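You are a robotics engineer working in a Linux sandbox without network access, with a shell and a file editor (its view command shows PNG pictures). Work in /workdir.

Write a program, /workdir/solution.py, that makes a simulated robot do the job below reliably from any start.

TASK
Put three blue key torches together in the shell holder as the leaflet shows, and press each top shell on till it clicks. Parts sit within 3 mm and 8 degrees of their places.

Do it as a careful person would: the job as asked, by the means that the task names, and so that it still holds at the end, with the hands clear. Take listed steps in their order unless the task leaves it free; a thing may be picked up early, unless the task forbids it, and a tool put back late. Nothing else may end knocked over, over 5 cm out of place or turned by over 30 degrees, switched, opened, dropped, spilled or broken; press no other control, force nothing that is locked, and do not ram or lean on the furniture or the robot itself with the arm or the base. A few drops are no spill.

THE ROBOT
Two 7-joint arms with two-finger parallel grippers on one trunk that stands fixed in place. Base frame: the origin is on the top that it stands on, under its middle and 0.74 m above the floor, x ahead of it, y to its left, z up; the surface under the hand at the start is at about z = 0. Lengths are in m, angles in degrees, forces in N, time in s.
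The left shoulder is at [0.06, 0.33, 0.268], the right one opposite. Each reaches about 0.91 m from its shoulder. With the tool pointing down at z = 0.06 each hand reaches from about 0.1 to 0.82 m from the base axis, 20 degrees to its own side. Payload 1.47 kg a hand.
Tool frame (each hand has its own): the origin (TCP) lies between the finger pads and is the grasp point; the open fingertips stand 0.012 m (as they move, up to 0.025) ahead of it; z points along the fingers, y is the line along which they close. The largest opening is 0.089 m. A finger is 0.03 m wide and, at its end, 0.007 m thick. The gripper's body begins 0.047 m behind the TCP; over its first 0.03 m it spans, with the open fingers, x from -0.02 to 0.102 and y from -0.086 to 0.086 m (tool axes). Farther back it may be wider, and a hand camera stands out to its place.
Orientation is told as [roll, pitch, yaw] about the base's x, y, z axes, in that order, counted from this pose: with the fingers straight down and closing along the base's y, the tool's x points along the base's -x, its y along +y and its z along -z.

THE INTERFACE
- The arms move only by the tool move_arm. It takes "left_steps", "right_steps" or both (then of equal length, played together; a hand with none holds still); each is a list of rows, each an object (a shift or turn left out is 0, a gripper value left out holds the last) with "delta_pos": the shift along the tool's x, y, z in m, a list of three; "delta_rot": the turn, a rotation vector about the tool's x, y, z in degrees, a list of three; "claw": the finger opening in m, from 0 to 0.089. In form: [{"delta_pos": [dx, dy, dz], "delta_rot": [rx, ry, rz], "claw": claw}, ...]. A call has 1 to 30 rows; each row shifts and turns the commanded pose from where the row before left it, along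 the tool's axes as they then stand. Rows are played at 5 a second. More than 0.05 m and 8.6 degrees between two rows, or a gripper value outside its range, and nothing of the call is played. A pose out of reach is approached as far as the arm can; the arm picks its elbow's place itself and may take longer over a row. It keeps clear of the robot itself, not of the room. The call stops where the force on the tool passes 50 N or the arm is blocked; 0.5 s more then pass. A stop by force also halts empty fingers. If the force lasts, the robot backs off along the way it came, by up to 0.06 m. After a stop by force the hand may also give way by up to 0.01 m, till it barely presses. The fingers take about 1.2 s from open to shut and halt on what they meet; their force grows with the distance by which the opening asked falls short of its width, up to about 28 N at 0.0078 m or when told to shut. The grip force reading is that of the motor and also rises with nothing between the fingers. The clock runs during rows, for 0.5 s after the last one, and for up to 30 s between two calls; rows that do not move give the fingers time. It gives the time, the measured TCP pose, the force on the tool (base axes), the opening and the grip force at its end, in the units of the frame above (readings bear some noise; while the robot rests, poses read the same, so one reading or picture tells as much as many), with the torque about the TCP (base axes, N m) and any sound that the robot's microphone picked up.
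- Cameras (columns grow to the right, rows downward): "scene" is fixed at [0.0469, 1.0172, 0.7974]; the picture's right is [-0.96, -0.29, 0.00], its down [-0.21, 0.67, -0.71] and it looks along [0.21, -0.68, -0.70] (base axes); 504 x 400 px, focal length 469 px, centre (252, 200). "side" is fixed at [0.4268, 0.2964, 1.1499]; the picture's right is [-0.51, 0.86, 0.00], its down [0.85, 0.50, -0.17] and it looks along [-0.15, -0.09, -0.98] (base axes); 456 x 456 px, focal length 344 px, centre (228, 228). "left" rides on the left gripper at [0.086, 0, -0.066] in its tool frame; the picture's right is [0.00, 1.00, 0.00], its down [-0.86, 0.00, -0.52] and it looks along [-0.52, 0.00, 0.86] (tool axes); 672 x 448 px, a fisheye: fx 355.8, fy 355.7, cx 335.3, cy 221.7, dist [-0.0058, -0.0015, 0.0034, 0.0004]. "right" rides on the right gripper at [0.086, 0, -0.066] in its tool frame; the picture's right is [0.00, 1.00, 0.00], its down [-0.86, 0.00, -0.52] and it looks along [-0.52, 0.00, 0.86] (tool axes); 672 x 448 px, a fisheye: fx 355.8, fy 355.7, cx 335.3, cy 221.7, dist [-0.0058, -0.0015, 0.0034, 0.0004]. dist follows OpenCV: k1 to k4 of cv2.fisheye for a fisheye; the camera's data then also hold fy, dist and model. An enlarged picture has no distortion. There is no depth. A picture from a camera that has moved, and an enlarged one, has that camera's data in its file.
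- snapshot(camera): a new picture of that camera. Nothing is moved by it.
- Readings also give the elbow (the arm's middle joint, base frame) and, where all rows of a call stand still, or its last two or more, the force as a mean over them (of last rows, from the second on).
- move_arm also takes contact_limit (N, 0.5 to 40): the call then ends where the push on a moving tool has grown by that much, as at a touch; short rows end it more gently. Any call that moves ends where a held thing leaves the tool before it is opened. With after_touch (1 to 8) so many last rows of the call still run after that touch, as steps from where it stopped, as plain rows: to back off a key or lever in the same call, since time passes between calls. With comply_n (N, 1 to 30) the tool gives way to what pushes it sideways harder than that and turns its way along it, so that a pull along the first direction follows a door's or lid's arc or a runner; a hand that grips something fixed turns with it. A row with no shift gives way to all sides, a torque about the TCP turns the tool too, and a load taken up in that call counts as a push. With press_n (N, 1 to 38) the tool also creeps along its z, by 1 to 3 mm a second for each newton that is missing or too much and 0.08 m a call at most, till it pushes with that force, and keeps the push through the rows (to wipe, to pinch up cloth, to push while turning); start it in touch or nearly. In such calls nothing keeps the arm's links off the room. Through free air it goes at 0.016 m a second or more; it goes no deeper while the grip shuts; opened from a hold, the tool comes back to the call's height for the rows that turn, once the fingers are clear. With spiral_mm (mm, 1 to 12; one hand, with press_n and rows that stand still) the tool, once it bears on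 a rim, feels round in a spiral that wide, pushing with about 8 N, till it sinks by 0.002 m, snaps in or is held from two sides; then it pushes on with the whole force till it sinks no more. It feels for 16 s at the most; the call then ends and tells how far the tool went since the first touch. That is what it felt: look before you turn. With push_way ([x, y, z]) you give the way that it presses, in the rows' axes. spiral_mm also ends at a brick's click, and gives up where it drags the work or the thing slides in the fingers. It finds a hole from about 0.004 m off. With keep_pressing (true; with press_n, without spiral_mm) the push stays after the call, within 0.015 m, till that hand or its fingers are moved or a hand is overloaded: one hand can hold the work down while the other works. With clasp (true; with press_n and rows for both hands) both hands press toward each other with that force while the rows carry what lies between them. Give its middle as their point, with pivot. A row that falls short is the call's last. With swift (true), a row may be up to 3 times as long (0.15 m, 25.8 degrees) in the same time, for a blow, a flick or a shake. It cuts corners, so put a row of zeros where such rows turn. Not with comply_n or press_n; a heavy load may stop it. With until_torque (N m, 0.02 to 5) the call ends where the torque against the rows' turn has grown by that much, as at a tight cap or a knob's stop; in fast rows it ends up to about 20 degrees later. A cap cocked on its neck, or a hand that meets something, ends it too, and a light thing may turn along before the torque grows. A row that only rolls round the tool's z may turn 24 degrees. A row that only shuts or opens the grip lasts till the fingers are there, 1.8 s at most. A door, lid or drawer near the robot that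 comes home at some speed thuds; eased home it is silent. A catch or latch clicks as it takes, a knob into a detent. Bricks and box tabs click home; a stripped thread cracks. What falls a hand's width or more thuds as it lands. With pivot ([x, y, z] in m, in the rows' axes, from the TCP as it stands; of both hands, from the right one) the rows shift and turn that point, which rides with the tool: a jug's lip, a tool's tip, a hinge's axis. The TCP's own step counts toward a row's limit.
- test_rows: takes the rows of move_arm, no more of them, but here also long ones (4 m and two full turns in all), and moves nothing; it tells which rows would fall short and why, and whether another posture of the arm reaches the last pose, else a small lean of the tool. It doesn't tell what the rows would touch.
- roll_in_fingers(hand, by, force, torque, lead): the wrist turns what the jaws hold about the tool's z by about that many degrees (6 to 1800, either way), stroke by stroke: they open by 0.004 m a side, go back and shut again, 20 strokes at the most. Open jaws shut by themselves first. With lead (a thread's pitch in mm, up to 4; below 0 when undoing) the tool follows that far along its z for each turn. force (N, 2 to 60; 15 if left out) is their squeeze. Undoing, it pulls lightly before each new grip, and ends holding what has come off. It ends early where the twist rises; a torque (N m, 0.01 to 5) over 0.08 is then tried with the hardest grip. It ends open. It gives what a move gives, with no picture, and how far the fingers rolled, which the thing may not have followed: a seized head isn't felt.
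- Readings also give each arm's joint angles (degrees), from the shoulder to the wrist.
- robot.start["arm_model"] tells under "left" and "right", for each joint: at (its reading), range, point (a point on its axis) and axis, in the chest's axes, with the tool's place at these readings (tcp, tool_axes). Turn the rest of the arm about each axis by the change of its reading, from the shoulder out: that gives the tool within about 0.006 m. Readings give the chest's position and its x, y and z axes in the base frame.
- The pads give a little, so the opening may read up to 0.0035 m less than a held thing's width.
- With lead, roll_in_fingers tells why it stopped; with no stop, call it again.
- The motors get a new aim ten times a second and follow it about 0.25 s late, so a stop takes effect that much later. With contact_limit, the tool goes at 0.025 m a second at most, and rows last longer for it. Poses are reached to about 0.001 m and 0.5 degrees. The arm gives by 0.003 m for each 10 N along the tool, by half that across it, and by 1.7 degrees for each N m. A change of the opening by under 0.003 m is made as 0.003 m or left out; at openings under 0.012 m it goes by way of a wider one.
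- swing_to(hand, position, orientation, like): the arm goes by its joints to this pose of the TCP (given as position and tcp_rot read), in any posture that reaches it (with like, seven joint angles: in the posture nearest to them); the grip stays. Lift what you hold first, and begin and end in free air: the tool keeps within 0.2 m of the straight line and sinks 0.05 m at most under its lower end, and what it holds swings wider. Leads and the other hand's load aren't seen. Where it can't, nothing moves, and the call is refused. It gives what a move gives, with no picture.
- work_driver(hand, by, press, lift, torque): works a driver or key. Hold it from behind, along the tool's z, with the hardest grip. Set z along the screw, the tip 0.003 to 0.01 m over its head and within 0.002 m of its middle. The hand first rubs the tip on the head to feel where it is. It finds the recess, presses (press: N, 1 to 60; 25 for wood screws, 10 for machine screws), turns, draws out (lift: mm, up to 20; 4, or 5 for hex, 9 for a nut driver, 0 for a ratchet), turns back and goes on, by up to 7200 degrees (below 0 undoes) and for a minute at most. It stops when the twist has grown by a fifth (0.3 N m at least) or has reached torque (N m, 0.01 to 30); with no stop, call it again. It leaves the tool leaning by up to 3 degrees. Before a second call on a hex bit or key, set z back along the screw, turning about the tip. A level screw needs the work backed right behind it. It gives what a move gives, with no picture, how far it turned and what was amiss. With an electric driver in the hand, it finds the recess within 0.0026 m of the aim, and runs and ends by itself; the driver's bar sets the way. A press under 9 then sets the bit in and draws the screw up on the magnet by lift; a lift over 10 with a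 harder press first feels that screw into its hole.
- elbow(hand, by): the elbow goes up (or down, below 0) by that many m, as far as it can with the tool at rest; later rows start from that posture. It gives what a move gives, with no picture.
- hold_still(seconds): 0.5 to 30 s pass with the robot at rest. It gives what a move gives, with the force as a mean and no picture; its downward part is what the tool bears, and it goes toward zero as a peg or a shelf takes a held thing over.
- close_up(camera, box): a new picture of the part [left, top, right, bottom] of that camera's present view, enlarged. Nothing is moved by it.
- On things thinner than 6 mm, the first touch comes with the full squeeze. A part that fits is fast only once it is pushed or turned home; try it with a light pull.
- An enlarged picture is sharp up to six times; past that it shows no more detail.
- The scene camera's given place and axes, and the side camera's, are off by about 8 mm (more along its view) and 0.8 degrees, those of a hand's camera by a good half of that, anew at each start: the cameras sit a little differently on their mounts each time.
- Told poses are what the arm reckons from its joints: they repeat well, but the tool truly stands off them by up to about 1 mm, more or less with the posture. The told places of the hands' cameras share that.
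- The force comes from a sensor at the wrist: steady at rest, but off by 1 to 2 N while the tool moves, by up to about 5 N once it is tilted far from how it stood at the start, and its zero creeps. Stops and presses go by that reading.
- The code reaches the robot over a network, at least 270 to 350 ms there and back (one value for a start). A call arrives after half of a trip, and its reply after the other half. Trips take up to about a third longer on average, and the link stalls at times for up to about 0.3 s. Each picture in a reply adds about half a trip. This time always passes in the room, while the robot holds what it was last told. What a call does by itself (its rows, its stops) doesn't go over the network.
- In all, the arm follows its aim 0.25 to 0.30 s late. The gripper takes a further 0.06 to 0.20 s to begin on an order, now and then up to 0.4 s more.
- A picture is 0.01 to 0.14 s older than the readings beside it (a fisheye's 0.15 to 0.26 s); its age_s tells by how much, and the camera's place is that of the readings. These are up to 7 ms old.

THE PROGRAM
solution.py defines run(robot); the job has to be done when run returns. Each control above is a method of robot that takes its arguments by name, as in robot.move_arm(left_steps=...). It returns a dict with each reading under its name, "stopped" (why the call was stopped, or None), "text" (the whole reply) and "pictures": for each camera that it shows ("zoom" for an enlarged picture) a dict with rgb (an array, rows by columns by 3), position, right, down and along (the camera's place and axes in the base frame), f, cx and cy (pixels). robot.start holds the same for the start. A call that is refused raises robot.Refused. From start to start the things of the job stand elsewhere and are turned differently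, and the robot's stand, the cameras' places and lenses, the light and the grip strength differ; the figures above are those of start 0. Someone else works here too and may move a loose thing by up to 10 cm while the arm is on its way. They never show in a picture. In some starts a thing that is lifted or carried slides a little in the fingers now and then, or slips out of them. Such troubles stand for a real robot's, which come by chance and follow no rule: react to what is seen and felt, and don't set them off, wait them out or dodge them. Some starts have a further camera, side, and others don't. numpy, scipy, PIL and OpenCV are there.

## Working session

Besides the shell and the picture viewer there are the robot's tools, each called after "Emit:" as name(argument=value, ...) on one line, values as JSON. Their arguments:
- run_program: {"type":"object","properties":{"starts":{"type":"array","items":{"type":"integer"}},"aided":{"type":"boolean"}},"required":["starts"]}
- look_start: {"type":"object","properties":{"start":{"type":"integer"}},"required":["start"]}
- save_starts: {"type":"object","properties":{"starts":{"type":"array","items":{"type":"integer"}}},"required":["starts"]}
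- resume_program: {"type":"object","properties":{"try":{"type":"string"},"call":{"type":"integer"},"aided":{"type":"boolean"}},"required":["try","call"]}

Start 0 reads:
time: 0.0
left_position: [0.3859, 0.5115, 0.3242]
left_tcp_rot: [0.0, 0.0, 0.0]
left_contact_force: [0.0, 0.0, 0.0]
left_torque: [0.0, 0.0, 0.0]
left_finger_gap: 0.0888
left_grasp_force: 0.1
left_joint angles: [-34.9, -20.7, 4.8, 121.7, 1.7, 78.9, 149.3]
left_elbow: [0.0169, 0.295, 0.561]
right_position: [0.3904, 0.0294, 0.3131]
right_tcp_rot: [0.1, 0.0, 0.0]
right_contact_force: [0.0, 0.0, 0.0]
right_torque: [0.0, 0.0, 0.0]
right_finger_gap: 0.0888
right_grasp_force: 0.1
right_joint angles: [41.2, 1.6, 6.3, 101.1, -0.2, 77.3, -132.5]
right_elbow: [0.1019, -0.286, 0.5592]
chest position: [0.0, -0.0, 0.2679]
chest axes: [[1.0, 0.0004, 0.0], [-0.0004, 1.0, 0.0], [0.0, 0.0, 1.0]]
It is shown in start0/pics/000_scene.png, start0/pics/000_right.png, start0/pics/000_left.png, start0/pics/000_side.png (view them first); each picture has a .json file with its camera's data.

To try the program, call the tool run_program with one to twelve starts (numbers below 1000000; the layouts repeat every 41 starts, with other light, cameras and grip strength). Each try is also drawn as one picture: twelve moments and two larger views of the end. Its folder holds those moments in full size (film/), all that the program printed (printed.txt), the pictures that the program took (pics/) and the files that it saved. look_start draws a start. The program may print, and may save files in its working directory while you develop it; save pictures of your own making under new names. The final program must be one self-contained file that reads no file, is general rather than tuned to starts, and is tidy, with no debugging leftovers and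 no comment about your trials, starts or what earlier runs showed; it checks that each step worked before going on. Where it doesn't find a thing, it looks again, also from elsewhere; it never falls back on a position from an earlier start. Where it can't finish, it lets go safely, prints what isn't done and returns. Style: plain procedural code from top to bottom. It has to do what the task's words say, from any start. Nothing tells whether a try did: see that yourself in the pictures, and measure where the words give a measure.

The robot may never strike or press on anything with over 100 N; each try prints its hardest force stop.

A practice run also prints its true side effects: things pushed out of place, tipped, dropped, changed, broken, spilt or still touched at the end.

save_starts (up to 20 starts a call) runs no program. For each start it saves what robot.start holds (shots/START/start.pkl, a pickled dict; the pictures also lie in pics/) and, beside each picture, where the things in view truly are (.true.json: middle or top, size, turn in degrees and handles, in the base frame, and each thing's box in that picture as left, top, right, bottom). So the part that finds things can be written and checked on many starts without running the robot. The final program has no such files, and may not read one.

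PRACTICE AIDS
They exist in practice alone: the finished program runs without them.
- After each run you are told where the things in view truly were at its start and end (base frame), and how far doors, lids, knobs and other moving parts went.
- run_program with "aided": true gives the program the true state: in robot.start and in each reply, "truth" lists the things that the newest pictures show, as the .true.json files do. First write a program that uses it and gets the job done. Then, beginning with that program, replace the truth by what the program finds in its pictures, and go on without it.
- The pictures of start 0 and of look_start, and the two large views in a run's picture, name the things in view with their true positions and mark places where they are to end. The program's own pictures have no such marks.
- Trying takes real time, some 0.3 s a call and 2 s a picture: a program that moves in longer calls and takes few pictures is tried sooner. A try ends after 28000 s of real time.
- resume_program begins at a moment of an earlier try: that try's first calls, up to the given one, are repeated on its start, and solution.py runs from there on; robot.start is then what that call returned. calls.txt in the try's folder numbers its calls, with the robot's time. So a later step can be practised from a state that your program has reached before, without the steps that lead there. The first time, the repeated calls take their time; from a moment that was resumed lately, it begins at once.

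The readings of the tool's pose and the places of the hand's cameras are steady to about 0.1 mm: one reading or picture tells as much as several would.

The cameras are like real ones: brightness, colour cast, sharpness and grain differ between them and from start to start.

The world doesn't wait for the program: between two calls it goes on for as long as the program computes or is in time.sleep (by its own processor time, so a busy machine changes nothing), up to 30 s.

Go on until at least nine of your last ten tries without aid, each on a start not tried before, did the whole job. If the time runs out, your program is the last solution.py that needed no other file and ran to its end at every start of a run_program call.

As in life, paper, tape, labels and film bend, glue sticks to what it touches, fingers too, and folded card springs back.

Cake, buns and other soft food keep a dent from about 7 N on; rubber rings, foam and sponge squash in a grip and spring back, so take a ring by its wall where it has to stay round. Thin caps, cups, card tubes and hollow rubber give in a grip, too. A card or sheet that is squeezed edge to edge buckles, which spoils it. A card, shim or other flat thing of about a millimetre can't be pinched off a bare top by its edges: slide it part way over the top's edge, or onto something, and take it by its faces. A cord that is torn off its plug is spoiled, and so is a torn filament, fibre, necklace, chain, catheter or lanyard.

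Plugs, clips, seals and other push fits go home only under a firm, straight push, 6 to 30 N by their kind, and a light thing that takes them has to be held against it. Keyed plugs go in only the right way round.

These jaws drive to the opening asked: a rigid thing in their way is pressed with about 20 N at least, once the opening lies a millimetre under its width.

```bash
cd /workdir; ls -laR . | head -60; cat start0/pics/*.json; nproc; free -g; python3 -V
```

```text
.:
total 16
drwxr-xr-x  4 agent agent 4096 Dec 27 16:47 .
drwxr-xr-x 22 root  root  4096 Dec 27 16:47 ..
drwxr-xr-x  2 agent agent 4096 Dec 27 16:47 pics
drwxr-xr-x  3 agent agent 4096 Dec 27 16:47 start0

./pics:
total 8
drwxr-xr-x 2 agent agent 4096 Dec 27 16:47 .
drwxr-xr-x 4 agent agent 4096 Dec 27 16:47 ..

./start0:
total 12
drwxr-xr-x 3 agent agent 4096 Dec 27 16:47 .
drwxr-xr-x 4 agent agent 4096 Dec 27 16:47 ..
drwxr-xr-x 2 agent agent 4096 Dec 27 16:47 pics

./start0/pics:
total 1540
drwxr-xr-x 2 agent agent   4096 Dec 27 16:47 .
drwxr-xr-x 3 agent agent   4096 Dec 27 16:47 ..
-rw-r--r-- 1 agent agent    271 Jan  1  1970 000_left.json
-rw-r--r-- 1 agent agent 485372 Jan  1  1970 000_left.png
-rw-r--r-- 1 agent agent    271 Jan  1  1970 000_right.json
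-rw-r--r-- 1 agent agent 459495 Jan  1  1970 000_right.png
-rw-r--r-- 1 agent agent    199 Jan  1  1970 000_scene.json
-rw-r--r-- 1 agent agent 326493 Jan  1  1970 000_scene.png
-rw-r--r-- 1 agent agent    198 Jan  1  1970 000_side.json
-rw-r--r-- 1 agent agent 273983 Jan  1  1970 000_side.png
{"position": [0.2999, 0.5118, 0.3899], "right": [0.0004, 1.0, 0.0013], "down": [0.8559, -0.001, 0.5173], "along": [0.5173, 0.0009, -0.8559], "f": 355.8, "cx": 335.3, "cy": 221.7, "fy": 355.7, "dist": [-0.0058, -0.0015, 0.0034, 0.0004], "model": "fisheye", "age_s": 0.228}{"position": [0.3046, 0.0292, 0.3792], "right": [0.0001, 1.0, 0.0019], "down": [0.8558, -0.001, 0.5173], "along": [0.5173, 0.0015, -0.8558], "f": 355.8, "cx": 335.3, "cy": 221.7, "fy": 355.7, "dist": [-0.0058, -0.0015, 0.0034, 0.0004], "model": "fisheye", "age_s": 0.191}{"position": [0.0469, 1.0172, 0.7974], "right": [-0.9562, -0.2926, 0.0], "down": [-0.2056, 0.6721, -0.7113], "along": [0.2081, -0.6802, -0.7029], "f": 469.1, "cx": 252.0, "cy": 200.0, "age_s": 0.078}{"position": [0.4268, 0.2964, 1.1499], "right": [-0.5056, 0.8627, 0.0], "down": [0.8496, 0.4979, -0.1739], "along": [-0.1501, -0.0879, -0.9848], "f": 344.1, "cx": 228.0, "cy": 228.0, "age_s": 0.084}2
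               total        used        free      shared  buff/cache   available
Mem:               3           0           3           0           0           3
Swap:              0           0           0
Python 3.13.15
```

View /workdir/start0/pics/000_scene.png

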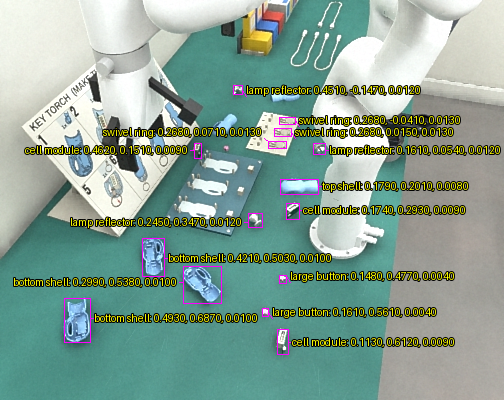

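View /workdir/start0/pics/000_right.png

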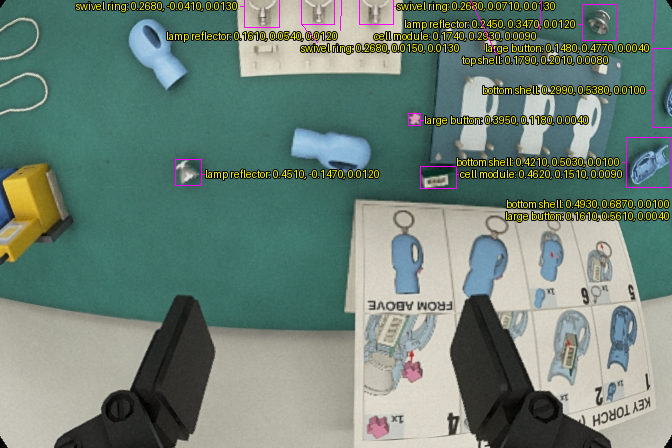

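View /workdir/start0/pics/000_left.png

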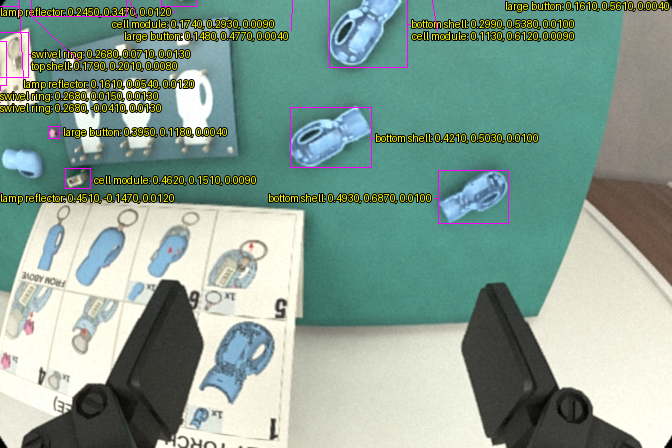

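View /workdir/start0/pics/000_side.png

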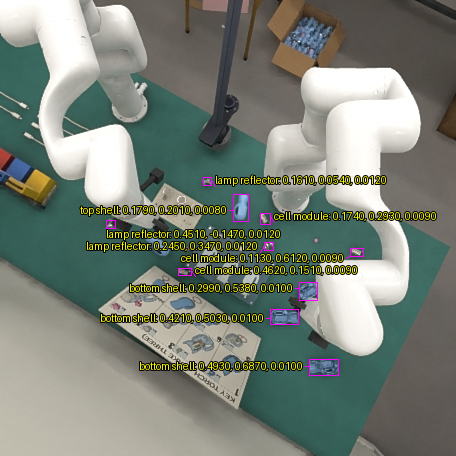

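Emit:
save_starts(starts=[0,1,2,3,4,5,6,7,8,9,10,11,12,13,14,15,16,17,18,19])

```text
shots/0: start.pkl, pics/000_scene.true.json, pics/000_right.true.json, pics/000_left.true.json, pics/000_side.true.json
shots/1: start.pkl, pics/000_scene.true.json, pics/000_right.true.json, pics/000_left.true.json, pics/000_side.true.json
shots/2: start.pkl, pics/000_scene.true.json, pics/000_right.true.json, pics/000_left.true.json, pics/000_side.true.json
shots/3: start.pkl, pics/000_scene.true.json, pics/000_right.true.json, pics/000_left.true.json, pics/000_side.true.json
shots/4: start.pkl, pics/000_scene.true.json, pics/000_right.true.json, pics/000_left.true.json, pics/000_side.true.json
shots/5: start.pkl, pics/000_scene.true.json, pics/000_right.true.json, pics/000_left.true.json, pics/000_side.true.json
shots/6: start.pkl, pics/000_scene.true.json, pics/000_right.true.json, pics/000_left.true.json, pics/000_side.true.json
shots/7: start.pkl, pics/000_scene.true.json, pics/000_right.true.json, pics/000_left.true.json, pics/000_side.true.json
shots/8: start.pkl, pics/000_scene.true.json, pics/000_right.true.json, pics/000_left.true.json, pics/000_side.true.json
shots/9: start.pkl, pics/000_scene.true.json, pics/000_right.true.json, pics/000_left.true.json, pics/000_side.true.json
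shots/10: start.pkl, pics/000_scene.true.json, pics/000_right.true.json, pics/000_left.true.json, pics/000_side.true.json
shots/11: start.pkl, pics/000_scene.true.json, pics/000_right.true.json, pics/000_left.true.json, pics/000_side.true.json
shots/12: start.pkl, pics/000_scene.true.json, pics/000_right.true.json, pics/000_left.true.json, pics/000_side.true.json
shots/13: start.pkl, pics/000_scene.true.json, pics/000_right.true.json, pics/000_left.true.json, pics/000_side.true.json
shots/14: start.pkl, pics/000_scene.true.json, pics/000_right.true.json, pics/000_left.true.json, pics/000_side.true.json
shots/15: start.pkl, pics/000_scene.true.json, pics/000_right.true.json, pics/000_left.true.json, pics/000_side.true.json
shots/16: start.pkl, pics/000_scene.true.json, pics/000_right.true.json, pics/000_left.true.json, pics/000_side.true.json
shots/17: start.pkl, pics/000_scene.true.json, pics/000_right.true.json, pics/000_left.true.json, pics/000_side.true.json
shots/18: start.pkl, pics/000_scene.true.json, pics/000_right.true.json, pics/000_left.true.json, pics/000_side.true.json
shots/19: start.pkl, pics/000_scene.true.json, pics/000_right.true.json, pics/000_left.true.json, pics/000_side.true.json
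```

```bash
cd /workdir; ls; ls -R shots | head -40
```

```text
pics
shots
start0
shots:
0
1
10
11
12
13
14
15
16
17
18
19
2
3
4
5
6
7
8
9

shots/0:
pics
start.pkl

shots/0/pics:
000_left.json
000_left.png
000_left.true.json
000_right.json
000_right.png
000_right.true.json
000_scene.json
000_scene.png
000_scene.true.json
000_side.json
000_side.png
000_side.true.json
```

```bash
cd /workdir; for c in scene right left side; do echo == $c; cat shots/0/pics/000_$c.true.json; echo; done; python3 -c "
import pickle
s=pickle.load(open('shots/0/start.pkl','rb'))
for k,v in s.items():
    if k=='pictures':
        for c,p in v.items(): print(c,{a:(b if a!='rgb' else b.shape) for a,b in p.items()})
    else: print(k,repr(v))
"; pip list 2>/dev/null; which gcc g++ cc
```

```text
== scene
{"time_s": 0.0, "things": [{"name": "bottom shell", "centre": [0.299, 0.538, 0.01], "size": [0.088, 0.044, 0.019], "yaw": 149.0, "tilt": 0, "foot_top_z": [0.0, 0.019], "box": [183, 266, 221, 303]}, {"name": "cell module", "centre": [0.462, 0.151, 0.009], "size": [0.038, 0.018, 0.018], "yaw": 101.0, "tilt": 0, "foot_top_z": [0.0, 0.018], "box": [194, 143, 201, 158]}, {"name": "lamp reflector", "centre": [0.245, 0.347, 0.012], "size": [0.022, 0.028, 0.028], "yaw": -34.0, "tilt": 15, "foot_top_z": [-0.005, 0.029], "box": [248, 213, 262, 227]}, {"name": "large button", "centre": [0.395, 0.118, 0.004], "size": [0.013, 0.012, 0.008], "yaw": 59.0, "tilt": 0, "foot_top_z": [0.0, 0.008]}, {"name": "swivel ring", "centre": [0.268, 0.071, 0.013], "size": [0.047, 0.03, 0.008], "yaw": 0.0, "tilt": 0, "foot_top_z": [0.009, 0.017], "box": [268, 141, 286, 148]}, {"name": "bottom shell", "centre": [0.493, 0.687, 0.01], "size": [0.088, 0.044, 0.019], "yaw": -55.0, "tilt": 0, "foot_top_z": [0.0, 0.019], "box": [64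, 298, 90, 342]}, {"name": "cell module", "centre": [0.174, 0.293, 0.009], "size": [0.038, 0.018, 0.018], "yaw": 59.0, "tilt": 0, "foot_top_z": [0.0, 0.018], "box": [286, 203, 299, 219]}, {"name": "lamp reflector", "centre": [0.161, 0.054, 0.012], "size": [0.022, 0.028, 0.028], "yaw": 130.0, "tilt": 15, "foot_top_z": [-0.005, 0.029], "box": [313, 143, 325, 154]}, {"name": "large button", "centre": [0.161, 0.561, 0.004], "size": [0.013, 0.012, 0.008], "yaw": 88.0, "tilt": 0, "foot_top_z": [0.0, 0.008], "box": [262, 308, 268, 316]}, {"name": "swivel ring", "centre": [0.268, 0.015, 0.013], "size": [0.047, 0.03, 0.008], "yaw": 0.0, "tilt": 0, "foot_top_z": [0.009, 0.017], "box": [274, 128, 291, 136]}, {"name": "bottom shell", "centre": [0.421, 0.503, 0.01], "size": [0.088, 0.044, 0.019], "yaw": 121.0, "tilt": 0, "foot_top_z": [0.0, 0.019], "box": [142, 238, 164, 276]}, {"name": "cell module", "centre": [0.113, 0.612, 0.009], "size": [0.038, 0.018, 0.018], "yaw": 93.0, "tilt": 0, "foot_top_z": [0.0, 0.018], "box": [277, 329, 288, 354]}, {"name": "lamp reflector", "centre": [0.451, -0.147, 0.012], "size": [0.022, 0.028, 0.028], "yaw": 31.0, "tilt": 16, "foot_top_z": [-0.006, 0.03], "box": [233, 85, 242, 94]}, {"name": "large button", "centre": [0.148, 0.477, 0.004], "size": [0.013, 0.012, 0.008], "yaw": -86.0, "tilt": 0, "foot_top_z": [0.0, 0.008], "box": [279, 275, 286, 283]}, {"name": "swivel ring", "centre": [0.268, -0.041, 0.013], "size": [0.047, 0.03, 0.008], "yaw": 0.0, "tilt": 0, "foot_top_z": [0.009, 0.017], "box": [279, 117, 295, 124]}, {"name": "top shell", "centre": [0.179, 0.201, 0.008], "size": [0.088, 0.044, 0.016], "yaw": -159.0, "tilt": 0, "foot_top_z": [0.0, 0.016], "box": [280, 179, 318, 194]}]}
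== right
{"time_s": 0.0, "things": [{"name": "bottom shell", "centre": [0.299, 0.538, 0.01], "size": [0.088, 0.044, 0.019], "yaw": 149.0, "tilt": 0, "foot_top_z": [0.0, 0.019], "box": [652, 48, 707, 127]}, {"name": "cell module", "centre": [0.462, 0.151, 0.009], "size": [0.038, 0.018, 0.018], "yaw": 101.0, "tilt": 0, "foot_top_z": [0.0, 0.018], "box": [420, 166, 456, 188]}, {"name": "lamp reflector", "centre": [0.245, 0.347, 0.012], "size": [0.022, 0.028, 0.028], "yaw": -34.0, "tilt": 15, "foot_top_z": [-0.005, 0.029], "box": [582, 4, 616, 40]}, {"name": "large button", "centre": [0.395, 0.118, 0.004], "size": [0.013, 0.012, 0.008], "yaw": 59.0, "tilt": 0, "foot_top_z": [0.0, 0.008], "box": [408, 113, 420, 125]}, {"name": "swivel ring", "centre": [0.268, 0.071, 0.013], "size": [0.047, 0.03, 0.008], "yaw": 0.0, "tilt": 0, "foot_top_z": [0.009, 0.017], "box": [359, -21, 393, 24]}, {"name": "bottom shell", "centre": [0.493, 0.687, 0.01], "size": [0.088, 0.044, 0.019], "yaw": -55.0, "tilt": 0, "foot_top_z": [0.0, 0.019], "box": [672, 186, 706, 225]}, {"name": "cell module", "centre": [0.174, 0.293, 0.009], "size": [0.038, 0.018, 0.018], "yaw": 59.0, "tilt": 0, "foot_top_z": [0.0, 0.018], "box": [543, -68, 589, -26]}, {"name": "lamp reflector", "centre": [0.161, 0.054, 0.012], "size": [0.022, 0.028, 0.028], "yaw": 130.0, "tilt": 15, "foot_top_z": [-0.005, 0.029], "box": [344, -111, 377, -83]}, {"name": "large button", "centre": [0.161, 0.561, 0.004], "size": [0.013, 0.012, 0.008], "yaw": 88.0, "tilt": 0, "foot_top_z": [0.0, 0.008], "box": [689, -2, 703, 16]}, {"name": "swivel ring", "centre": [0.268, 0.015, 0.013], "size": [0.047, 0.03, 0.008], "yaw": 0.0, "tilt": 0, "foot_top_z": [0.009, 0.017], "box": [301, -21, 334, 24]}, {"name": "bottom shell", "centre": [0.421, 0.503, 0.01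], "size": [0.088, 0.044, 0.019], "yaw": 121.0, "tilt": 0, "foot_top_z": [0.0, 0.019], "box": [626, 137, 671, 187]}, {"name": "cell module", "centre": [0.113, 0.612, 0.009], "size": [0.038, 0.018, 0.018], "yaw": 93.0, "tilt": 0, "foot_top_z": [0.0, 0.018]}, {"name": "lamp reflector", "centre": [0.451, -0.147, 0.012], "size": [0.022, 0.028, 0.028], "yaw": 31.0, "tilt": 16, "foot_top_z": [-0.006, 0.03], "box": [175, 159, 201, 185]}, {"name": "large button", "centre": [0.148, 0.477, 0.004], "size": [0.013, 0.012, 0.008], "yaw": -86.0, "tilt": 0, "foot_top_z": [0.0, 0.008], "box": [656, -29, 674, -10]}, {"name": "swivel ring", "centre": [0.268, -0.041, 0.013], "size": [0.047, 0.03, 0.008], "yaw": 0.0, "tilt": 0, "foot_top_z": [0.009, 0.017], "box": [244, -19, 279, 27]}, {"name": "top shell", "centre": [0.179, 0.201, 0.008], "size": [0.088, 0.044, 0.016], "yaw": -159.0, "tilt": 0, "foot_top_z": [0.0, 0.016], "box": [462, -107, 530, -17]}]}
== left
{"time_s": 0.0, "things": [{"name": "bottom shell", "centre": [0.299, 0.538, 0.01], "size": [0.088, 0.044, 0.019], "yaw": 149.0, "tilt": 0, "foot_top_z": [0.0, 0.019], "box": [329, -17, 407, 67]}, {"name": "cell module", "centre": [0.462, 0.151, 0.009], "size": [0.038, 0.018, 0.018], "yaw": 101.0, "tilt": 0, "foot_top_z": [0.0, 0.018], "box": [65, 168, 90, 188]}, {"name": "lamp reflector", "centre": [0.245, 0.347, 0.012], "size": [0.022, 0.028, 0.028], "yaw": -34.0, "tilt": 15, "foot_top_z": [-0.005, 0.029], "box": [161, -27, 196, 6]}, {"name": "large button", "centre": [0.395, 0.118, 0.004], "size": [0.013, 0.012, 0.008], "yaw": 59.0, "tilt": 0, "foot_top_z": [0.0, 0.008], "box": [48, 126, 59, 138]}, {"name": "swivel ring", "centre": [0.268, 0.071, 0.013], "size": [0.047, 0.03, 0.008], "yaw": 0.0, "tilt": 0, "foot_top_z": [0.009, 0.017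], "box": [-1, 32, 28, 77]}, {"name": "bottom shell", "centre": [0.493, 0.687, 0.01], "size": [0.088, 0.044, 0.019], "yaw": -55.0, "tilt": 0, "foot_top_z": [0.0, 0.019], "box": [438, 170, 508, 223]}, {"name": "cell module", "centre": [0.174, 0.293, 0.009], "size": [0.038, 0.018, 0.018], "yaw": 59.0, "tilt": 0, "foot_top_z": [0.0, 0.018], "box": [112, -81, 163, -41]}, {"name": "lamp reflector", "centre": [0.161, 0.054, 0.012], "size": [0.022, 0.028, 0.028], "yaw": 130.0, "tilt": 15, "foot_top_z": [-0.005, 0.029], "box": [-17, -37, 19, 6]}, {"name": "large button", "centre": [0.161, 0.561, 0.004], "size": [0.013, 0.012, 0.008], "yaw": 88.0, "tilt": 0, "foot_top_z": [0.0, 0.008], "box": [379, -101, 394, -88]}, {"name": "swivel ring", "centre": [0.268, 0.015, 0.013], "size": [0.047, 0.03, 0.008], "yaw": 0.0, "tilt": 0, "foot_top_z": [0.009, 0.017], "box": [-21, 41, 6, 85]}, {"name": "bottom shell", "centre": [0.421, 0.503, 0.01], "size": [0.088, 0.044, 0.019], "yaw": 121.0, "tilt": 0, "foot_top_z": [0.0, 0.019], "box": [290, 107, 371, 167]}, {"name": "cell module", "centre": [0.113, 0.612, 0.009], "size": [0.038, 0.018, 0.018], "yaw": 93.0, "tilt": 0, "foot_top_z": [0.0, 0.018], "box": [412, -139, 462, -113]}, {"name": "lamp reflector", "centre": [0.451, -0.147, 0.012], "size": [0.022, 0.028, 0.028], "yaw": 31.0, "tilt": 16, "foot_top_z": [-0.006, 0.03], "box": [-35, 171, -19, 191]}, {"name": "large button", "centre": [0.148, 0.477, 0.004], "size": [0.013, 0.012, 0.008], "yaw": -86.0, "tilt": 0, "foot_top_z": [0.0, 0.008], "box": [295, -113, 309, -100]}, {"name": "swivel ring", "centre": [0.268, -0.041, 0.013], "size": [0.047, 0.03, 0.008], "yaw": 0.0, "tilt": 0, "foot_top_z": [0.009, 0.017], "box": [-38, 50, -13, 92]}, {"name": "top shell", "centre": [0.179, 0.201, 0.008],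 "size": [0.088, 0.044, 0.016], "yaw": -159.0, "tilt": 0, "foot_top_z": [0.0, 0.016], "box": [31, -89, 126, 16]}]}
== side
{"time_s": 0.0, "things": [{"name": "bottom shell", "centre": [0.299, 0.538, 0.01], "size": [0.088, 0.044, 0.019], "yaw": 149.0, "tilt": 0, "foot_top_z": [0.0, 0.019], "box": [299, 282, 317, 300]}, {"name": "cell module", "centre": [0.462, 0.151, 0.009], "size": [0.038, 0.018, 0.018], "yaw": 101.0, "tilt": 0, "foot_top_z": [0.0, 0.018], "box": [178, 268, 191, 275]}, {"name": "lamp reflector", "centre": [0.245, 0.347, 0.012], "size": [0.022, 0.028, 0.028], "yaw": -34.0, "tilt": 15, "foot_top_z": [-0.005, 0.029], "box": [264, 242, 273, 250]}, {"name": "large button", "centre": [0.395, 0.118, 0.004], "size": [0.013, 0.012, 0.008], "yaw": 59.0, "tilt": 0, "foot_top_z": [0.0, 0.008]}, {"name": "swivel ring", "centre": [0.268, 0.071, 0.013], "size": [0.047, 0.03, 0.008], "yaw": 0.0, "tilt": 0, "foot_top_z": [0.009, 0.017]}, {"name": "bottom shell", "centre": [0.493, 0.687, 0.01], "size": [0.088, 0.044, 0.019], "yaw": -55.0, "tilt": 0, "foot_top_z": [0.0, 0.019], "box": [309, 359, 338, 375]}, {"name": "cell module", "centre": [0.174, 0.293, 0.009], "size": [0.038, 0.018, 0.018], "yaw": 59.0, "tilt": 0, "foot_top_z": [0.0, 0.018], "box": [260, 213, 270, 224]}, {"name": "lamp reflector", "centre": [0.161, 0.054, 0.012], "size": [0.022, 0.028, 0.028], "yaw": 130.0, "tilt": 15, "foot_top_z": [-0.005, 0.029], "box": [203, 177, 211, 185]}, {"name": "large button", "centre": [0.161, 0.561, 0.004], "size": [0.013, 0.012, 0.008], "yaw": 88.0, "tilt": 0, "foot_top_z": [0.0, 0.008]}, {"name": "swivel ring", "centre": [0.268, 0.015, 0.013], "size": [0.047, 0.03, 0.008], "yaw": 0.0, "tilt": 0, "foot_top_z": [0.009, 0.017]}, {"name": "bottom shell", "centre": [0.421, 0.503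, 0.01], "size": [0.088, 0.044, 0.019], "yaw": 121.0, "tilt": 0, "foot_top_z": [0.0, 0.019], "box": [270, 309, 298, 324]}, {"name": "cell module", "centre": [0.113, 0.612, 0.009], "size": [0.038, 0.018, 0.018], "yaw": 93.0, "tilt": 0, "foot_top_z": [0.0, 0.018], "box": [350, 248, 363, 256]}, {"name": "lamp reflector", "centre": [0.451, -0.147, 0.012], "size": [0.022, 0.028, 0.028], "yaw": 31.0, "tilt": 16, "foot_top_z": [-0.006, 0.03], "box": [106, 220, 115, 228]}, {"name": "large button", "centre": [0.148, 0.477, 0.004], "size": [0.013, 0.012, 0.008], "yaw": -86.0, "tilt": 0, "foot_top_z": [0.0, 0.008]}, {"name": "swivel ring", "centre": [0.268, -0.041, 0.013], "size": [0.047, 0.03, 0.008], "yaw": 0.0, "tilt": 0, "foot_top_z": [0.009, 0.017]}, {"name": "top shell", "centre": [0.179, 0.201, 0.008], "size": [0.088, 0.044, 0.016], "yaw": -159.0, "tilt": 0, "foot_top_z": [0.0, 0.016], "box": [233, 194, 248, 221]}]}
stopped None
text 'time: 0.0\nleft_position: [0.3859, 0.5115, 0.3242]\nleft_tcp_rot: [0.0, 0.0, 0.0]\nleft_contact_force: [0.0, 0.0, 0.0]\nleft_torque: [0.0, 0.0, 0.0]\nleft_finger_gap: 0.0888\nleft_grasp_force: 0.1\nleft_joint angles: [-34.9, -20.7, 4.8, 121.7, 1.7, 78.9, 149.3]\nleft_elbow: [0.0169, 0.295, 0.561]\nright_position: [0.3904, 0.0294, 0.3131]\nright_tcp_rot: [0.1, 0.0, 0.0]\nright_contact_force: [0.0, 0.0, 0.0]\nright_torque: [0.0, 0.0, 0.0]\nright_finger_gap: 0.0888\nright_grasp_force: 0.1\nright_joint angles: [41.2, 1.6, 6.3, 101.1, -0.2, 77.3, -132.5]\nright_elbow: [0.1019, -0.286, 0.5592]\nchest position: [0.0, -0.0, 0.2679]\nchest axes: [[1.0, 0.0004, 0.0], [-0.0004, 1.0, 0.0], [0.0, 0.0, 1.0]]'
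time 0.0
left_position [0.3859, 0.5115, 0.3242]
left_tcp_rot [0.0, 0.0, 0.0]
left_contact_force [0.0, 0.0, 0.0]
left_torque [0.0, 0.0, 0.0]
left_finger_gap 0.0888
left_grasp_force 0.1
left_joint angles [-34.9, -20.7, 4.8, 121.7, 1.7, 78.9, 149.3]
left_elbow [0.0169, 0.295, 0.561]
right_position [0.3904, 0.0294, 0.3131]
right_tcp_rot [0.1, 0.0, 0.0]
right_contact_force [0.0, 0.0, 0.0]
right_torque [0.0, 0.0, 0.0]
right_finger_gap 0.0888
right_grasp_force 0.1
right_joint angles [41.2, 1.6, 6.3, 101.1, -0.2, 77.3, -132.5]
right_elbow [0.1019, -0.286, 0.5592]
chest position [0.0, -0.0, 0.2679]
chest axes [[1.0, 0.0004, 0.0], [-0.0004, 1.0, 0.0], [0.0, 0.0, 1.0]]
scene {'position': array([0.0469, 1.0172, 0.7974]), 'right': array([-0.9562, -0.2926,  0.    ]), 'down': array([-0.2056,  0.6721, -0.7113]), 'along': array([ 0.2081, -0.6802, -0.7029]), 'f': 469.1, 'cx': 252.0, 'cy': 200.0, 'age_s': 0.078, 'rgb': (400, 504, 3)}
right {'position': array([0.3046, 0.0292, 0.3792]), 'right': array([1.0e-04, 1.0e+00, 1.9e-03]), 'down': array([ 0.8558, -0.001 ,  0.5173]), 'along': array([ 0.5173,  0.0015, -0.8558]), 'f': 355.8, 'cx': 335.3, 'cy': 221.7, 'fy': 355.7, 'dist': array([-0.0058, -0.0015,  0.0034,  0.0004]), 'model': 'fisheye', 'age_s': 0.191, 'rgb': (448, 672, 3)}
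left {'position': array([0.2999, 0.5118, 0.3899]), 'right': array([4.0e-04, 1.0e+00, 1.3e-03]), 'down': array([ 0.8559, -0.001 ,  0.5173]), 'along': array([ 0.5173,  0.0009, -0.8559]), 'f': 355.8, 'cx': 335.3, 'cy': 221.7, 'fy': 355.7, 'dist': array([-0.0058, -0.0015,  0.0034,  0.0004]), 'model': 'fisheye', 'age_s': 0.228, 'rgb': (448, 672, 3)}
side {'position': array([0.4268, 0.2964, 1.1499]), 'right': array([-0.5056,  0.8627,  0.    ]), 'down': array([ 0.8496,  0.4979, -0.1739]), 'along': array([-0.1501, -0.0879, -0.9848]), 'f': 344.1, 'cx': 228.0, 'cy': 228.0, 'age_s': 0.084, 'rgb': (456, 456, 3)}
arm_model {'left': {'at': [-34.87, -20.72, 4.78, 121.68, 1.7, 78.95, 149.26], 'range': [[-175.0, 175.0], [-116.0, 118.0], [-175.0, 175.0], [-3.0, 181.0], [-175.0, 175.0], [-95.0, 178.0], [-175.0, 175.0]], 'point': [[0.06, 0.33, 0.0], [0.06, 0.33, 0.0], [-0.025, 0.2707, 0.2741], [0.0176, 0.2951, 0.2926], [0.3205, 0.4725, 0.3031], [0.3205, 0.4725, 0.3031], [0.3859, 0.5113, 0.2062]], 'axis': [[0.0, 0.0, -1.0], [-0.5717, 0.8205, 0.0], [0.2903, 0.2022, -0.9353], [-0.5058, 0.8622, 0.0295], [-0.8438, -0.5015, 0.1912], [-0.5109, 0.8597, 0.0003], [-0.0003, -0.0005, 1.0]], 'slides': [False, False, False, False, False, False, False], 'tcp': [0.3859, 0.5114, 0.0564], 'tool_axes': [[-1.0, 0.0002, -0.0003], [0.0002, 1.0, 0.0005], [0.0003, 0.0005, -1.0]]}, 'right': {'at': [41.22, 1.61, 6.26, 101.08, -0.16, 77.26, -132.48], 'range': [[-175.0, 175.0], [-116.0, 118.0], [-175.0, 175.0], [-3.0, 181.0], [-175.0, 175.0], [-95.0, 178.0], [-175.0, 175.0]], 'point': [[0.06, -0.33, 0.0], [0.06, -0.33, 0.0], [0.0662, -0.3246, 0.2929], [0.1017, -0.2859, 0.2915], [0.339, -0.0271, 0.2919], [0.339, -0.0271, 0.2919], [0.3904, 0.0291, 0.1949]], 'axis': [[0.0, 0.0, 1.0], [-0.659, 0.7522, 0.0], [0.0211, 0.0185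, 0.9996], [-0.737, 0.6758, 0.0031], [0.6589, 0.7195, -0.2196], [-0.7374, 0.6754, 0.0004], [0.0004, 0.0011, -1.0]], 'slides': [False, False, False, False, False, False, False], 'tcp': [0.3904, 0.0292, 0.0451], 'tool_axes': [[-1.0, 0.0001, -0.0004], [0.0001, 1.0, 0.0011], [0.0004, 0.0011, -1.0]]}}which: no gcc in (/usr/local/sbin:/usr/local/bin:/usr/sbin:/usr/bin:/sbin:/bin)
which: no g++ in (/usr/local/sbin:/usr/local/bin:/usr/sbin:/usr/bin:/sbin:/bin)
which: no cc in (/usr/local/sbin:/usr/local/bin:/usr/sbin:/usr/bin:/sbin:/bin)
```

View /workdir/shots/0/pics/000_scene.png

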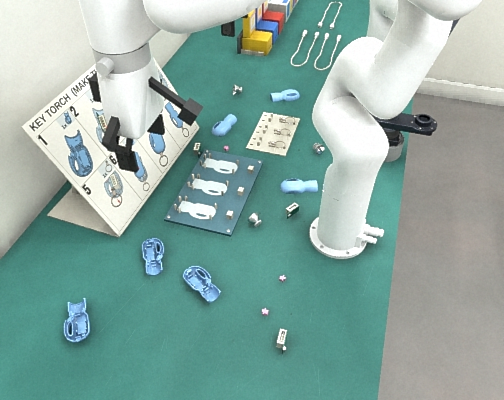

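```bash
cd /workdir; mkdir -p v tools; cat > tools/montage.py <<'E'
import sys, cv2, numpy as np
def montage(ims, cols, size=None, labels=None):
    if size is None: size=(ims[0].shape[1], ims[0].shape[0])
    out=[]
    for i,im in enumerate(ims):
        if im.ndim==2: im=cv2.cvtColor(im,cv2.COLOR_GRAY2BGR)
        im=cv2.resize(im,size,interpolation=cv2.INTER_AREA if size[0]<im.shape[1] else cv2.INTER_CUBIC)
        if labels: cv2.putText(im,str(labels[i]),(4,16),0,0.5,(0,0,255),1,cv2.LINE_AA)
        out.append(im)
    while len(out)%cols: out.append(np.zeros_like(out[0]))
    return np.vstack([np.hstack(out[i:i+cols]) for i in range(0,len(out),cols)])
if __name__=='__main__':
    out,cols=sys.argv[1],int(sys.argv[2]); w=int(sys.argv[3]); fs=sys.argv[4:]
    ims=[cv2.imread(f) for f in fs]
    h=int(w*ims[0].shape[0]/ims[0].shape[1])
    cv2.imwrite(out,montage(ims,cols,(w,h),[f[-28:] for f in fs]))
E
python3 tools/montage.py v/m.png 4 504 $(for i in $(seq 1 12); do echo shots/$i/pics/000_scene.png; done)
python3 - <<'E'
import json,glob,pickle
for s in range(20):
    T={}
    for f in glob.glob(f'/workdir/shots/{s}/pics/*.true.json'):
        for t in json.load(open(f))['things']:
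            T[(t['name'],tuple(t['centre']))]=t
    st=pickle.load(open(f'/workdir/shots/{s}/start.pkl','rb'))
    print(s,list(st['pictures']),st['left_position'],st['right_position'],st['chest position'], st['left_tcp_rot'], st['right_tcp_rot'])
    if s<6:
      for k in sorted(T): print('    ',k,T[k]['yaw'],T[k]['tilt'],T[k]['size'])
E
```

```text
0 ['scene', 'right', 'left', 'side'] [0.3859, 0.5115, 0.3242] [0.3904, 0.0294, 0.3131] [0.0, -0.0, 0.2679] [0.0, 0.0, 0.0] [0.1, 0.0, 0.0]
     ('bottom shell', (0.299, 0.538, 0.01)) 149.0 0 [0.088, 0.044, 0.019]
     ('bottom shell', (0.421, 0.503, 0.01)) 121.0 0 [0.088, 0.044, 0.019]
     ('bottom shell', (0.493, 0.687, 0.01)) -55.0 0 [0.088, 0.044, 0.019]
     ('cell module', (0.113, 0.612, 0.009)) 93.0 0 [0.038, 0.018, 0.018]
     ('cell module', (0.174, 0.293, 0.009)) 59.0 0 [0.038, 0.018, 0.018]
     ('cell module', (0.462, 0.151, 0.009)) 101.0 0 [0.038, 0.018, 0.018]
     ('lamp reflector', (0.161, 0.054, 0.012)) 130.0 15 [0.022, 0.028, 0.028]
     ('lamp reflector', (0.245, 0.347, 0.012)) -34.0 15 [0.022, 0.028, 0.028]
     ('lamp reflector', (0.451, -0.147, 0.012)) 31.0 16 [0.022, 0.028, 0.028]
     ('large button', (0.148, 0.477, 0.004)) -86.0 0 [0.013, 0.012, 0.008]
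     ('large button', (0.161, 0.561, 0.004)) 88.0 0 [0.013, 0.012, 0.008]
     ('large button', (0.395, 0.118, 0.004)) 59.0 0 [0.013, 0.012, 0.008]
     ('swivel ring', (0.268, -0.041, 0.013)) 0.0 0 [0.047, 0.03, 0.008]
     ('swivel ring', (0.268, 0.015, 0.013)) 0.0 0 [0.047, 0.03, 0.008]
     ('swivel ring', (0.268, 0.071, 0.013)) 0.0 0 [0.047, 0.03, 0.008]
     ('top shell', (0.179, 0.201, 0.008)) -159.0 0 [0.088, 0.044, 0.016]
1 ['scene', 'right', 'left', 'side'] [0.4489, 0.3426, 0.2847] [0.3733, -0.1182, 0.3014] [0.0, 0.0001, 0.268] [0.0, 0.0, 0.0] [0.0, 0.0, 0.0]
     ('bottom shell', (0.325, 0.304, 0.01)) 173.0 0 [0.088, 0.044, 0.019]
     ('bottom shell', (0.509, 0.43, 0.01)) 51.0 0 [0.088, 0.044, 0.019]
     ('bottom shell', (0.57, 0.243, 0.01)) -179.0 0 [0.088, 0.044, 0.019]
     ('cell module', (0.187, 0.431, 0.009)) 103.0 0 [0.038, 0.018, 0.018]
     ('cell module', (0.398, 0.415, 0.009)) -126.0 0 [0.038, 0.018, 0.018]
     ('cell module', (0.586, 0.348, 0.009)) 164.0 0 [0.038, 0.018, 0.018]
     ('lamp reflector', (0.225, -0.356, 0.012)) 50.0 15 [0.022, 0.028, 0.028]
     ('lamp reflector', (0.333, -0.092, 0.012)) 130.0 14 [0.022, 0.028, 0.028]
     ('lamp reflector', (0.524, -0.305, 0.012)) -78.0 14 [0.022, 0.028, 0.028]
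     ('large button', (0.249, 0.14, 0.004)) -79.0 0 [0.013, 0.012, 0.008]
     ('large button', (0.271, 0.381, 0.004)) -78.0 0 [0.013, 0.012, 0.008]
     ('large button', (0.311, 0.41, 0.004)) 121.0 0 [0.013, 0.012, 0.008]
     ('swivel ring', (0.135, -0.018, 0.013)) 20.0 0 [0.047, 0.03, 0.008]
     ('swivel ring', (0.154, -0.071, 0.013)) 20.0 0 [0.047, 0.03, 0.008]
     ('swivel ring', (0.174, -0.123, 0.013)) 20.0 0 [0.047, 0.03, 0.008]
     ('top shell', (0.448, -0.113, 0.008)) -12.0 0 [0.088, 0.044, 0.016]
2 ['scene', 'right', 'left', 'side'] [0.0679, 0.7301, 0.3266] [0.4915, 0.0037, 0.3118] [0.0, -0.0, 0.2679] [-0.1, -0.2, 0.4] [0.0, 0.0, 0.0]
     ('bottom shell', (0.194, 0.549, 0.01)) -15.0 0 [0.088, 0.044, 0.019]
     ('bottom shell', (0.199, 0.758, 0.01)) -108.0 0 [0.088, 0.044, 0.019]
     ('bottom shell', (0.372, 0.634, 0.01)) -9.0 0 [0.088, 0.044, 0.019]
     ('cell module', (0.091, 0.607, 0.009)) 103.0 0 [0.038, 0.018, 0.018]
     ('cell module', (0.233, 0.451, 0.009)) 100.0 0 [0.038, 0.018, 0.018]
     ('cell module', (0.468, 0.619, 0.009)) 128.0 0 [0.038, 0.018, 0.018]
     ('lamp reflector', (0.17, 0.411, 0.012)) -149.0 22 [0.022, 0.028, 0.028]
     ('lamp reflector', (0.331, 0.173, 0.011)) -48.0 18 [0.022, 0.028, 0.028]
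     ('lamp reflector', (0.331, 0.197, 0.011)) 171.0 162 [0.022, 0.028, 0.028]
     ('large button', (0.138, 0.619, 0.004)) 17.0 0 [0.013, 0.012, 0.008]
     ('large button', (0.47, 0.545, 0.004)) -46.0 0 [0.013, 0.012, 0.008]
     ('large button', (0.556, 0.701, 0.004)) 99.0 0 [0.013, 0.012, 0.008]
     ('swivel ring', (0.149, 0.093, 0.013)) -19.0 0 [0.047, 0.03, 0.008]
     ('swivel ring', (0.168, 0.146, 0.013)) -19.0 0 [0.047, 0.03, 0.008]
     ('swivel ring', (0.186, 0.199, 0.013)) -19.0 0 [0.047, 0.03, 0.008]
     ('top shell', (0.424, -0.025, 0.008)) 159.0 0 [0.088, 0.044, 0.016]
3 ['scene', 'right', 'left', 'side'] [0.0776, 0.73, 0.3496] [0.389, 0.0437, 0.3171] [0.0001, -0.0, 0.2678] [-0.1, 0.0, 0.0] [0.0, 0.0, 0.0]
     ('bottom shell', (0.083, 0.513, 0.01)) -93.0 0 [0.088, 0.044, 0.019]
     ('bottom shell', (0.183, 0.261, 0.01)) 128.0 0 [0.088, 0.044, 0.019]
     ('bottom shell', (0.433, 0.53, 0.01)) 57.0 0 [0.088, 0.044, 0.019]
     ('cell module', (0.156, 0.442, 0.009)) -55.0 0 [0.038, 0.018, 0.018]
     ('cell module', (0.251, 0.544, 0.009)) -15.0 0 [0.038, 0.018, 0.018]
     ('cell module', (0.285, 0.639, 0.009)) -95.0 0 [0.038, 0.018, 0.018]
     ('lamp reflector', (0.132, 0.129, 0.012)) -134.0 14 [0.022, 0.028, 0.028]
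     ('lamp reflector', (0.158, -0.121, 0.012)) 87.0 34 [0.022, 0.028, 0.028]
     ('lamp reflector', (0.265, 0.273, 0.012)) 79.0 14 [0.022, 0.028, 0.028]
     ('large button', (0.294, 0.568, 0.004)) 95.0 0 [0.013, 0.012, 0.008]
     ('large button', (0.479, 0.618, 0.004)) -82.0 0 [0.013, 0.012, 0.008]
     ('large button', (0.499, 0.422, 0.004)) -62.0 0 [0.013, 0.012, 0.008]
     ('swivel ring', (0.299, -0.04, 0.013)) -3.0 0 [0.047, 0.03, 0.008]
     ('swivel ring', (0.301, 0.016, 0.013)) -3.0 0 [0.047, 0.03, 0.008]
     ('swivel ring', (0.304, 0.072, 0.013)) -3.0 0 [0.047, 0.03, 0.008]
     ('top shell', (0.483, 0.346, 0.008)) 73.0 0 [0.088, 0.044, 0.016]
4 ['scene', 'right', 'left', 'side'] [0.4319, 0.4155, 0.3166] [0.3823, -0.0837, 0.2904] [0.0001, 0.0001, 0.2681] [0.0, -0.2, 0.1] [0.0, 0.0, 0.0]
     ('bottom shell', (0.335, 0.408, 0.01)) 23.0 0 [0.088, 0.044, 0.019]
     ('bottom shell', (0.402, 0.599, 0.01)) 46.0 0 [0.088, 0.044, 0.019]
     ('bottom shell', (0.427, 0.195, 0.01)) 102.0 0 [0.088, 0.044, 0.019]
     ('cell module', (0.051, 0.438, 0.009)) 116.0 0 [0.038, 0.018, 0.018]
     ('cell module', (0.193, 0.507, 0.009)) 41.0 0 [0.038, 0.018, 0.018]
     ('cell module', (0.273, 0.562, 0.009)) 128.0 0 [0.038, 0.018, 0.018]
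     ('lamp reflector', (0.086, 0.061, 0.012)) -9.0 14 [0.022, 0.028, 0.028]
     ('lamp reflector', (0.202, 0.225, 0.011)) 165.0 18 [0.022, 0.028, 0.028]
     ('lamp reflector', (0.275, -0.087, 0.012)) -145.0 15 [0.022, 0.028, 0.028]
     ('large button', (0.175, 0.322, 0.004)) -17.0 0 [0.013, 0.012, 0.008]
     ('large button', (0.196, 0.277, 0.004)) 32.0 0 [0.013, 0.012, 0.008]
     ('large button', (0.357, 0.334, 0.004)) 19.0 0 [0.013, 0.012, 0.008]
     ('swivel ring', (0.109, -0.182, 0.013)) -2.0 0 [0.047, 0.03, 0.008]
     ('swivel ring', (0.111, -0.126, 0.013)) -2.0 0 [0.047, 0.03, 0.008]
     ('swivel ring', (0.113, -0.07, 0.013)) -2.0 0 [0.047, 0.03, 0.008]
     ('top shell', (0.434, 0.019, 0.008)) -93.0 0 [0.088, 0.044, 0.016]
5 ['scene', 'right', 'left', 'side'] [0.0682, 0.7308, 0.3519] [0.4625, 0.0058, 0.3436] [0.0002, -0.0002, 0.2678] [0.1, 0.0, 0.0] [0.0, 0.0, 0.0]
     ('bottom shell', (0.129, 0.689, 0.01)) 20.0 0 [0.088, 0.044, 0.019]
     ('bottom shell', (0.244, 0.589, 0.01)) -110.0 0 [0.088, 0.044, 0.019]
     ('bottom shell', (0.594, 0.711, 0.01)) -80.0 0 [0.088, 0.044, 0.019]
     ('cell module', (0.288, 0.68, 0.009)) -130.0 0 [0.038, 0.018, 0.018]
     ('cell module', (0.429, 0.618, 0.009)) 105.0 0 [0.038, 0.018, 0.018]
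     ('cell module', (0.469, 0.36, 0.009)) 71.0 0 [0.038, 0.018, 0.018]
     ('lamp reflector', (0.145, 0.036, 0.012)) -9.0 25 [0.022, 0.028, 0.028]
     ('lamp reflector', (0.165, 0.393, 0.012)) -180.0 39 [0.022, 0.028, 0.028]
     ('lamp reflector', (0.302, -0.075, 0.011)) 82.0 18 [0.022, 0.028, 0.028]
     ('large button', (0.227, 0.813, 0.004)) 82.0 0 [0.013, 0.012, 0.008]
     ('large button', (0.239, 0.502, 0.004)) -72.0 0 [0.013, 0.012, 0.008]
     ('large button', (0.343, 0.602, 0.004)) -125.0 0 [0.013, 0.012, 0.008]
     ('swivel ring', (0.286, 0.12, 0.013)) 1.0 0 [0.047, 0.03, 0.008]
     ('swivel ring', (0.287, 0.064, 0.013)) 1.0 0 [0.047, 0.03, 0.008]
     ('swivel ring', (0.289, 0.008, 0.013)) 1.0 0 [0.047, 0.03, 0.008]
     ('top shell', (0.607, 0.086, 0.008)) 88.0 0 [0.088, 0.044, 0.016]
6 ['scene', 'right', 'left', 'side'] [0.4565, 0.4496, 0.2443] [0.4607, 0.0434, 0.255] [-0.0001, 0.0, 0.2679] [-0.1, 0.1, 0.1] [0.0, 0.0, 0.0]
7 ['scene', 'right', 'left', 'side'] [0.4155, 0.277, 0.2457] [0.4387, -0.1465, 0.2959] [0.0, 0.0001, 0.2681] [0.0, 0.0, 0.0] [0.1, 0.0, 0.0]
8 ['scene', 'right', 'left', 'side'] [0.5289, 0.0082, 0.2494] [0.4194, -0.3899, 0.2541] [-0.0001, 0.0001, 0.2679] [0.0, 0.1, 0.1] [0.0, 0.1, 0.0]
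9 ['scene', 'right', 'left', 'side'] [0.3639, 0.513, 0.3516] [0.3851, 0.0718, 0.3464] [0.0002, -0.0, 0.2682] [0.1, 0.0, -0.2] [0.0, 0.0, 0.0]
10 ['scene', 'right', 'left', 'side'] [0.3887, 0.0435, 0.322] [0.3404, -0.3133, 0.3505] [0.0001, 0.0001, 0.268] [0.0, 0.1, 0.1] [0.0, 0.0, 0.0]
11 ['scene', 'right', 'left', 'side'] [0.3848, 0.0724, 0.3327] [0.4069, -0.2195, 0.255] [0.0003, 0.0001, 0.2679] [0.0, 0.0, 0.0] [0.1, 0.1, 0.1]
12 ['scene', 'right', 'left', 'side'] [0.259, 0.6775, 0.2905] [0.4586, -0.0607, 0.255] [-0.0002, -0.0002, 0.2681] [0.0, 0.0, 0.0] [0.0, 0.0, 0.1]
13 ['scene', 'right', 'left', 'side'] [0.3805, 0.263, 0.3328] [0.3858, -0.0678, 0.314] [0.0001, 0.0001, 0.268] [0.0, -0.2, 0.0] [0.0, 0.0, 0.0]
14 ['scene', 'right', 'left', 'side'] [0.4194, 0.1976, 0.2488] [0.3587, -0.1593, 0.3183] [-0.0, -0.0, 0.268] [0.2, 0.1, -0.1] [-0.1, -0.1, -0.1]
15 ['scene', 'right', 'left', 'side'] [0.3831, 0.0832, 0.3384] [0.4199, -0.2696, 0.348] [0.0, -0.0001, 0.2679] [0.0, -0.1, 0.1] [0.0, 0.0, 0.0]
16 ['scene', 'right', 'left', 'side'] [0.3997, 0.2331, 0.3393] [0.3774, -0.1037, 0.3294] [-0.0001, 0.0001, 0.2677] [0.0, 0.0, 0.0] [0.0, 0.0, 0.0]
17 ['scene', 'right', 'left', 'side'] [0.3437, 0.3105, 0.3351] [0.4582, -0.0669, 0.2695] [-0.0001, 0.0, 0.2681] [0.0, 0.0, 0.0] [0.0, 0.0, 0.0]
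18 ['scene', 'right', 'left', 'side'] [0.3864, 0.0635, 0.286] [0.4585, -0.4132, 0.3177] [0.0, 0.0, 0.2678] [0.0, 0.0, 0.0] [-0.1, 0.0, 0.0]
19 ['scene', 'right', 'left', 'side'] [0.4436, 0.2976, 0.2666] [0.3757, -0.1117, 0.3274] [-0.0001, 0.0001, 0.2679] [0.0, 0.0, 0.1] [0.0, -0.1, 0.1]
```

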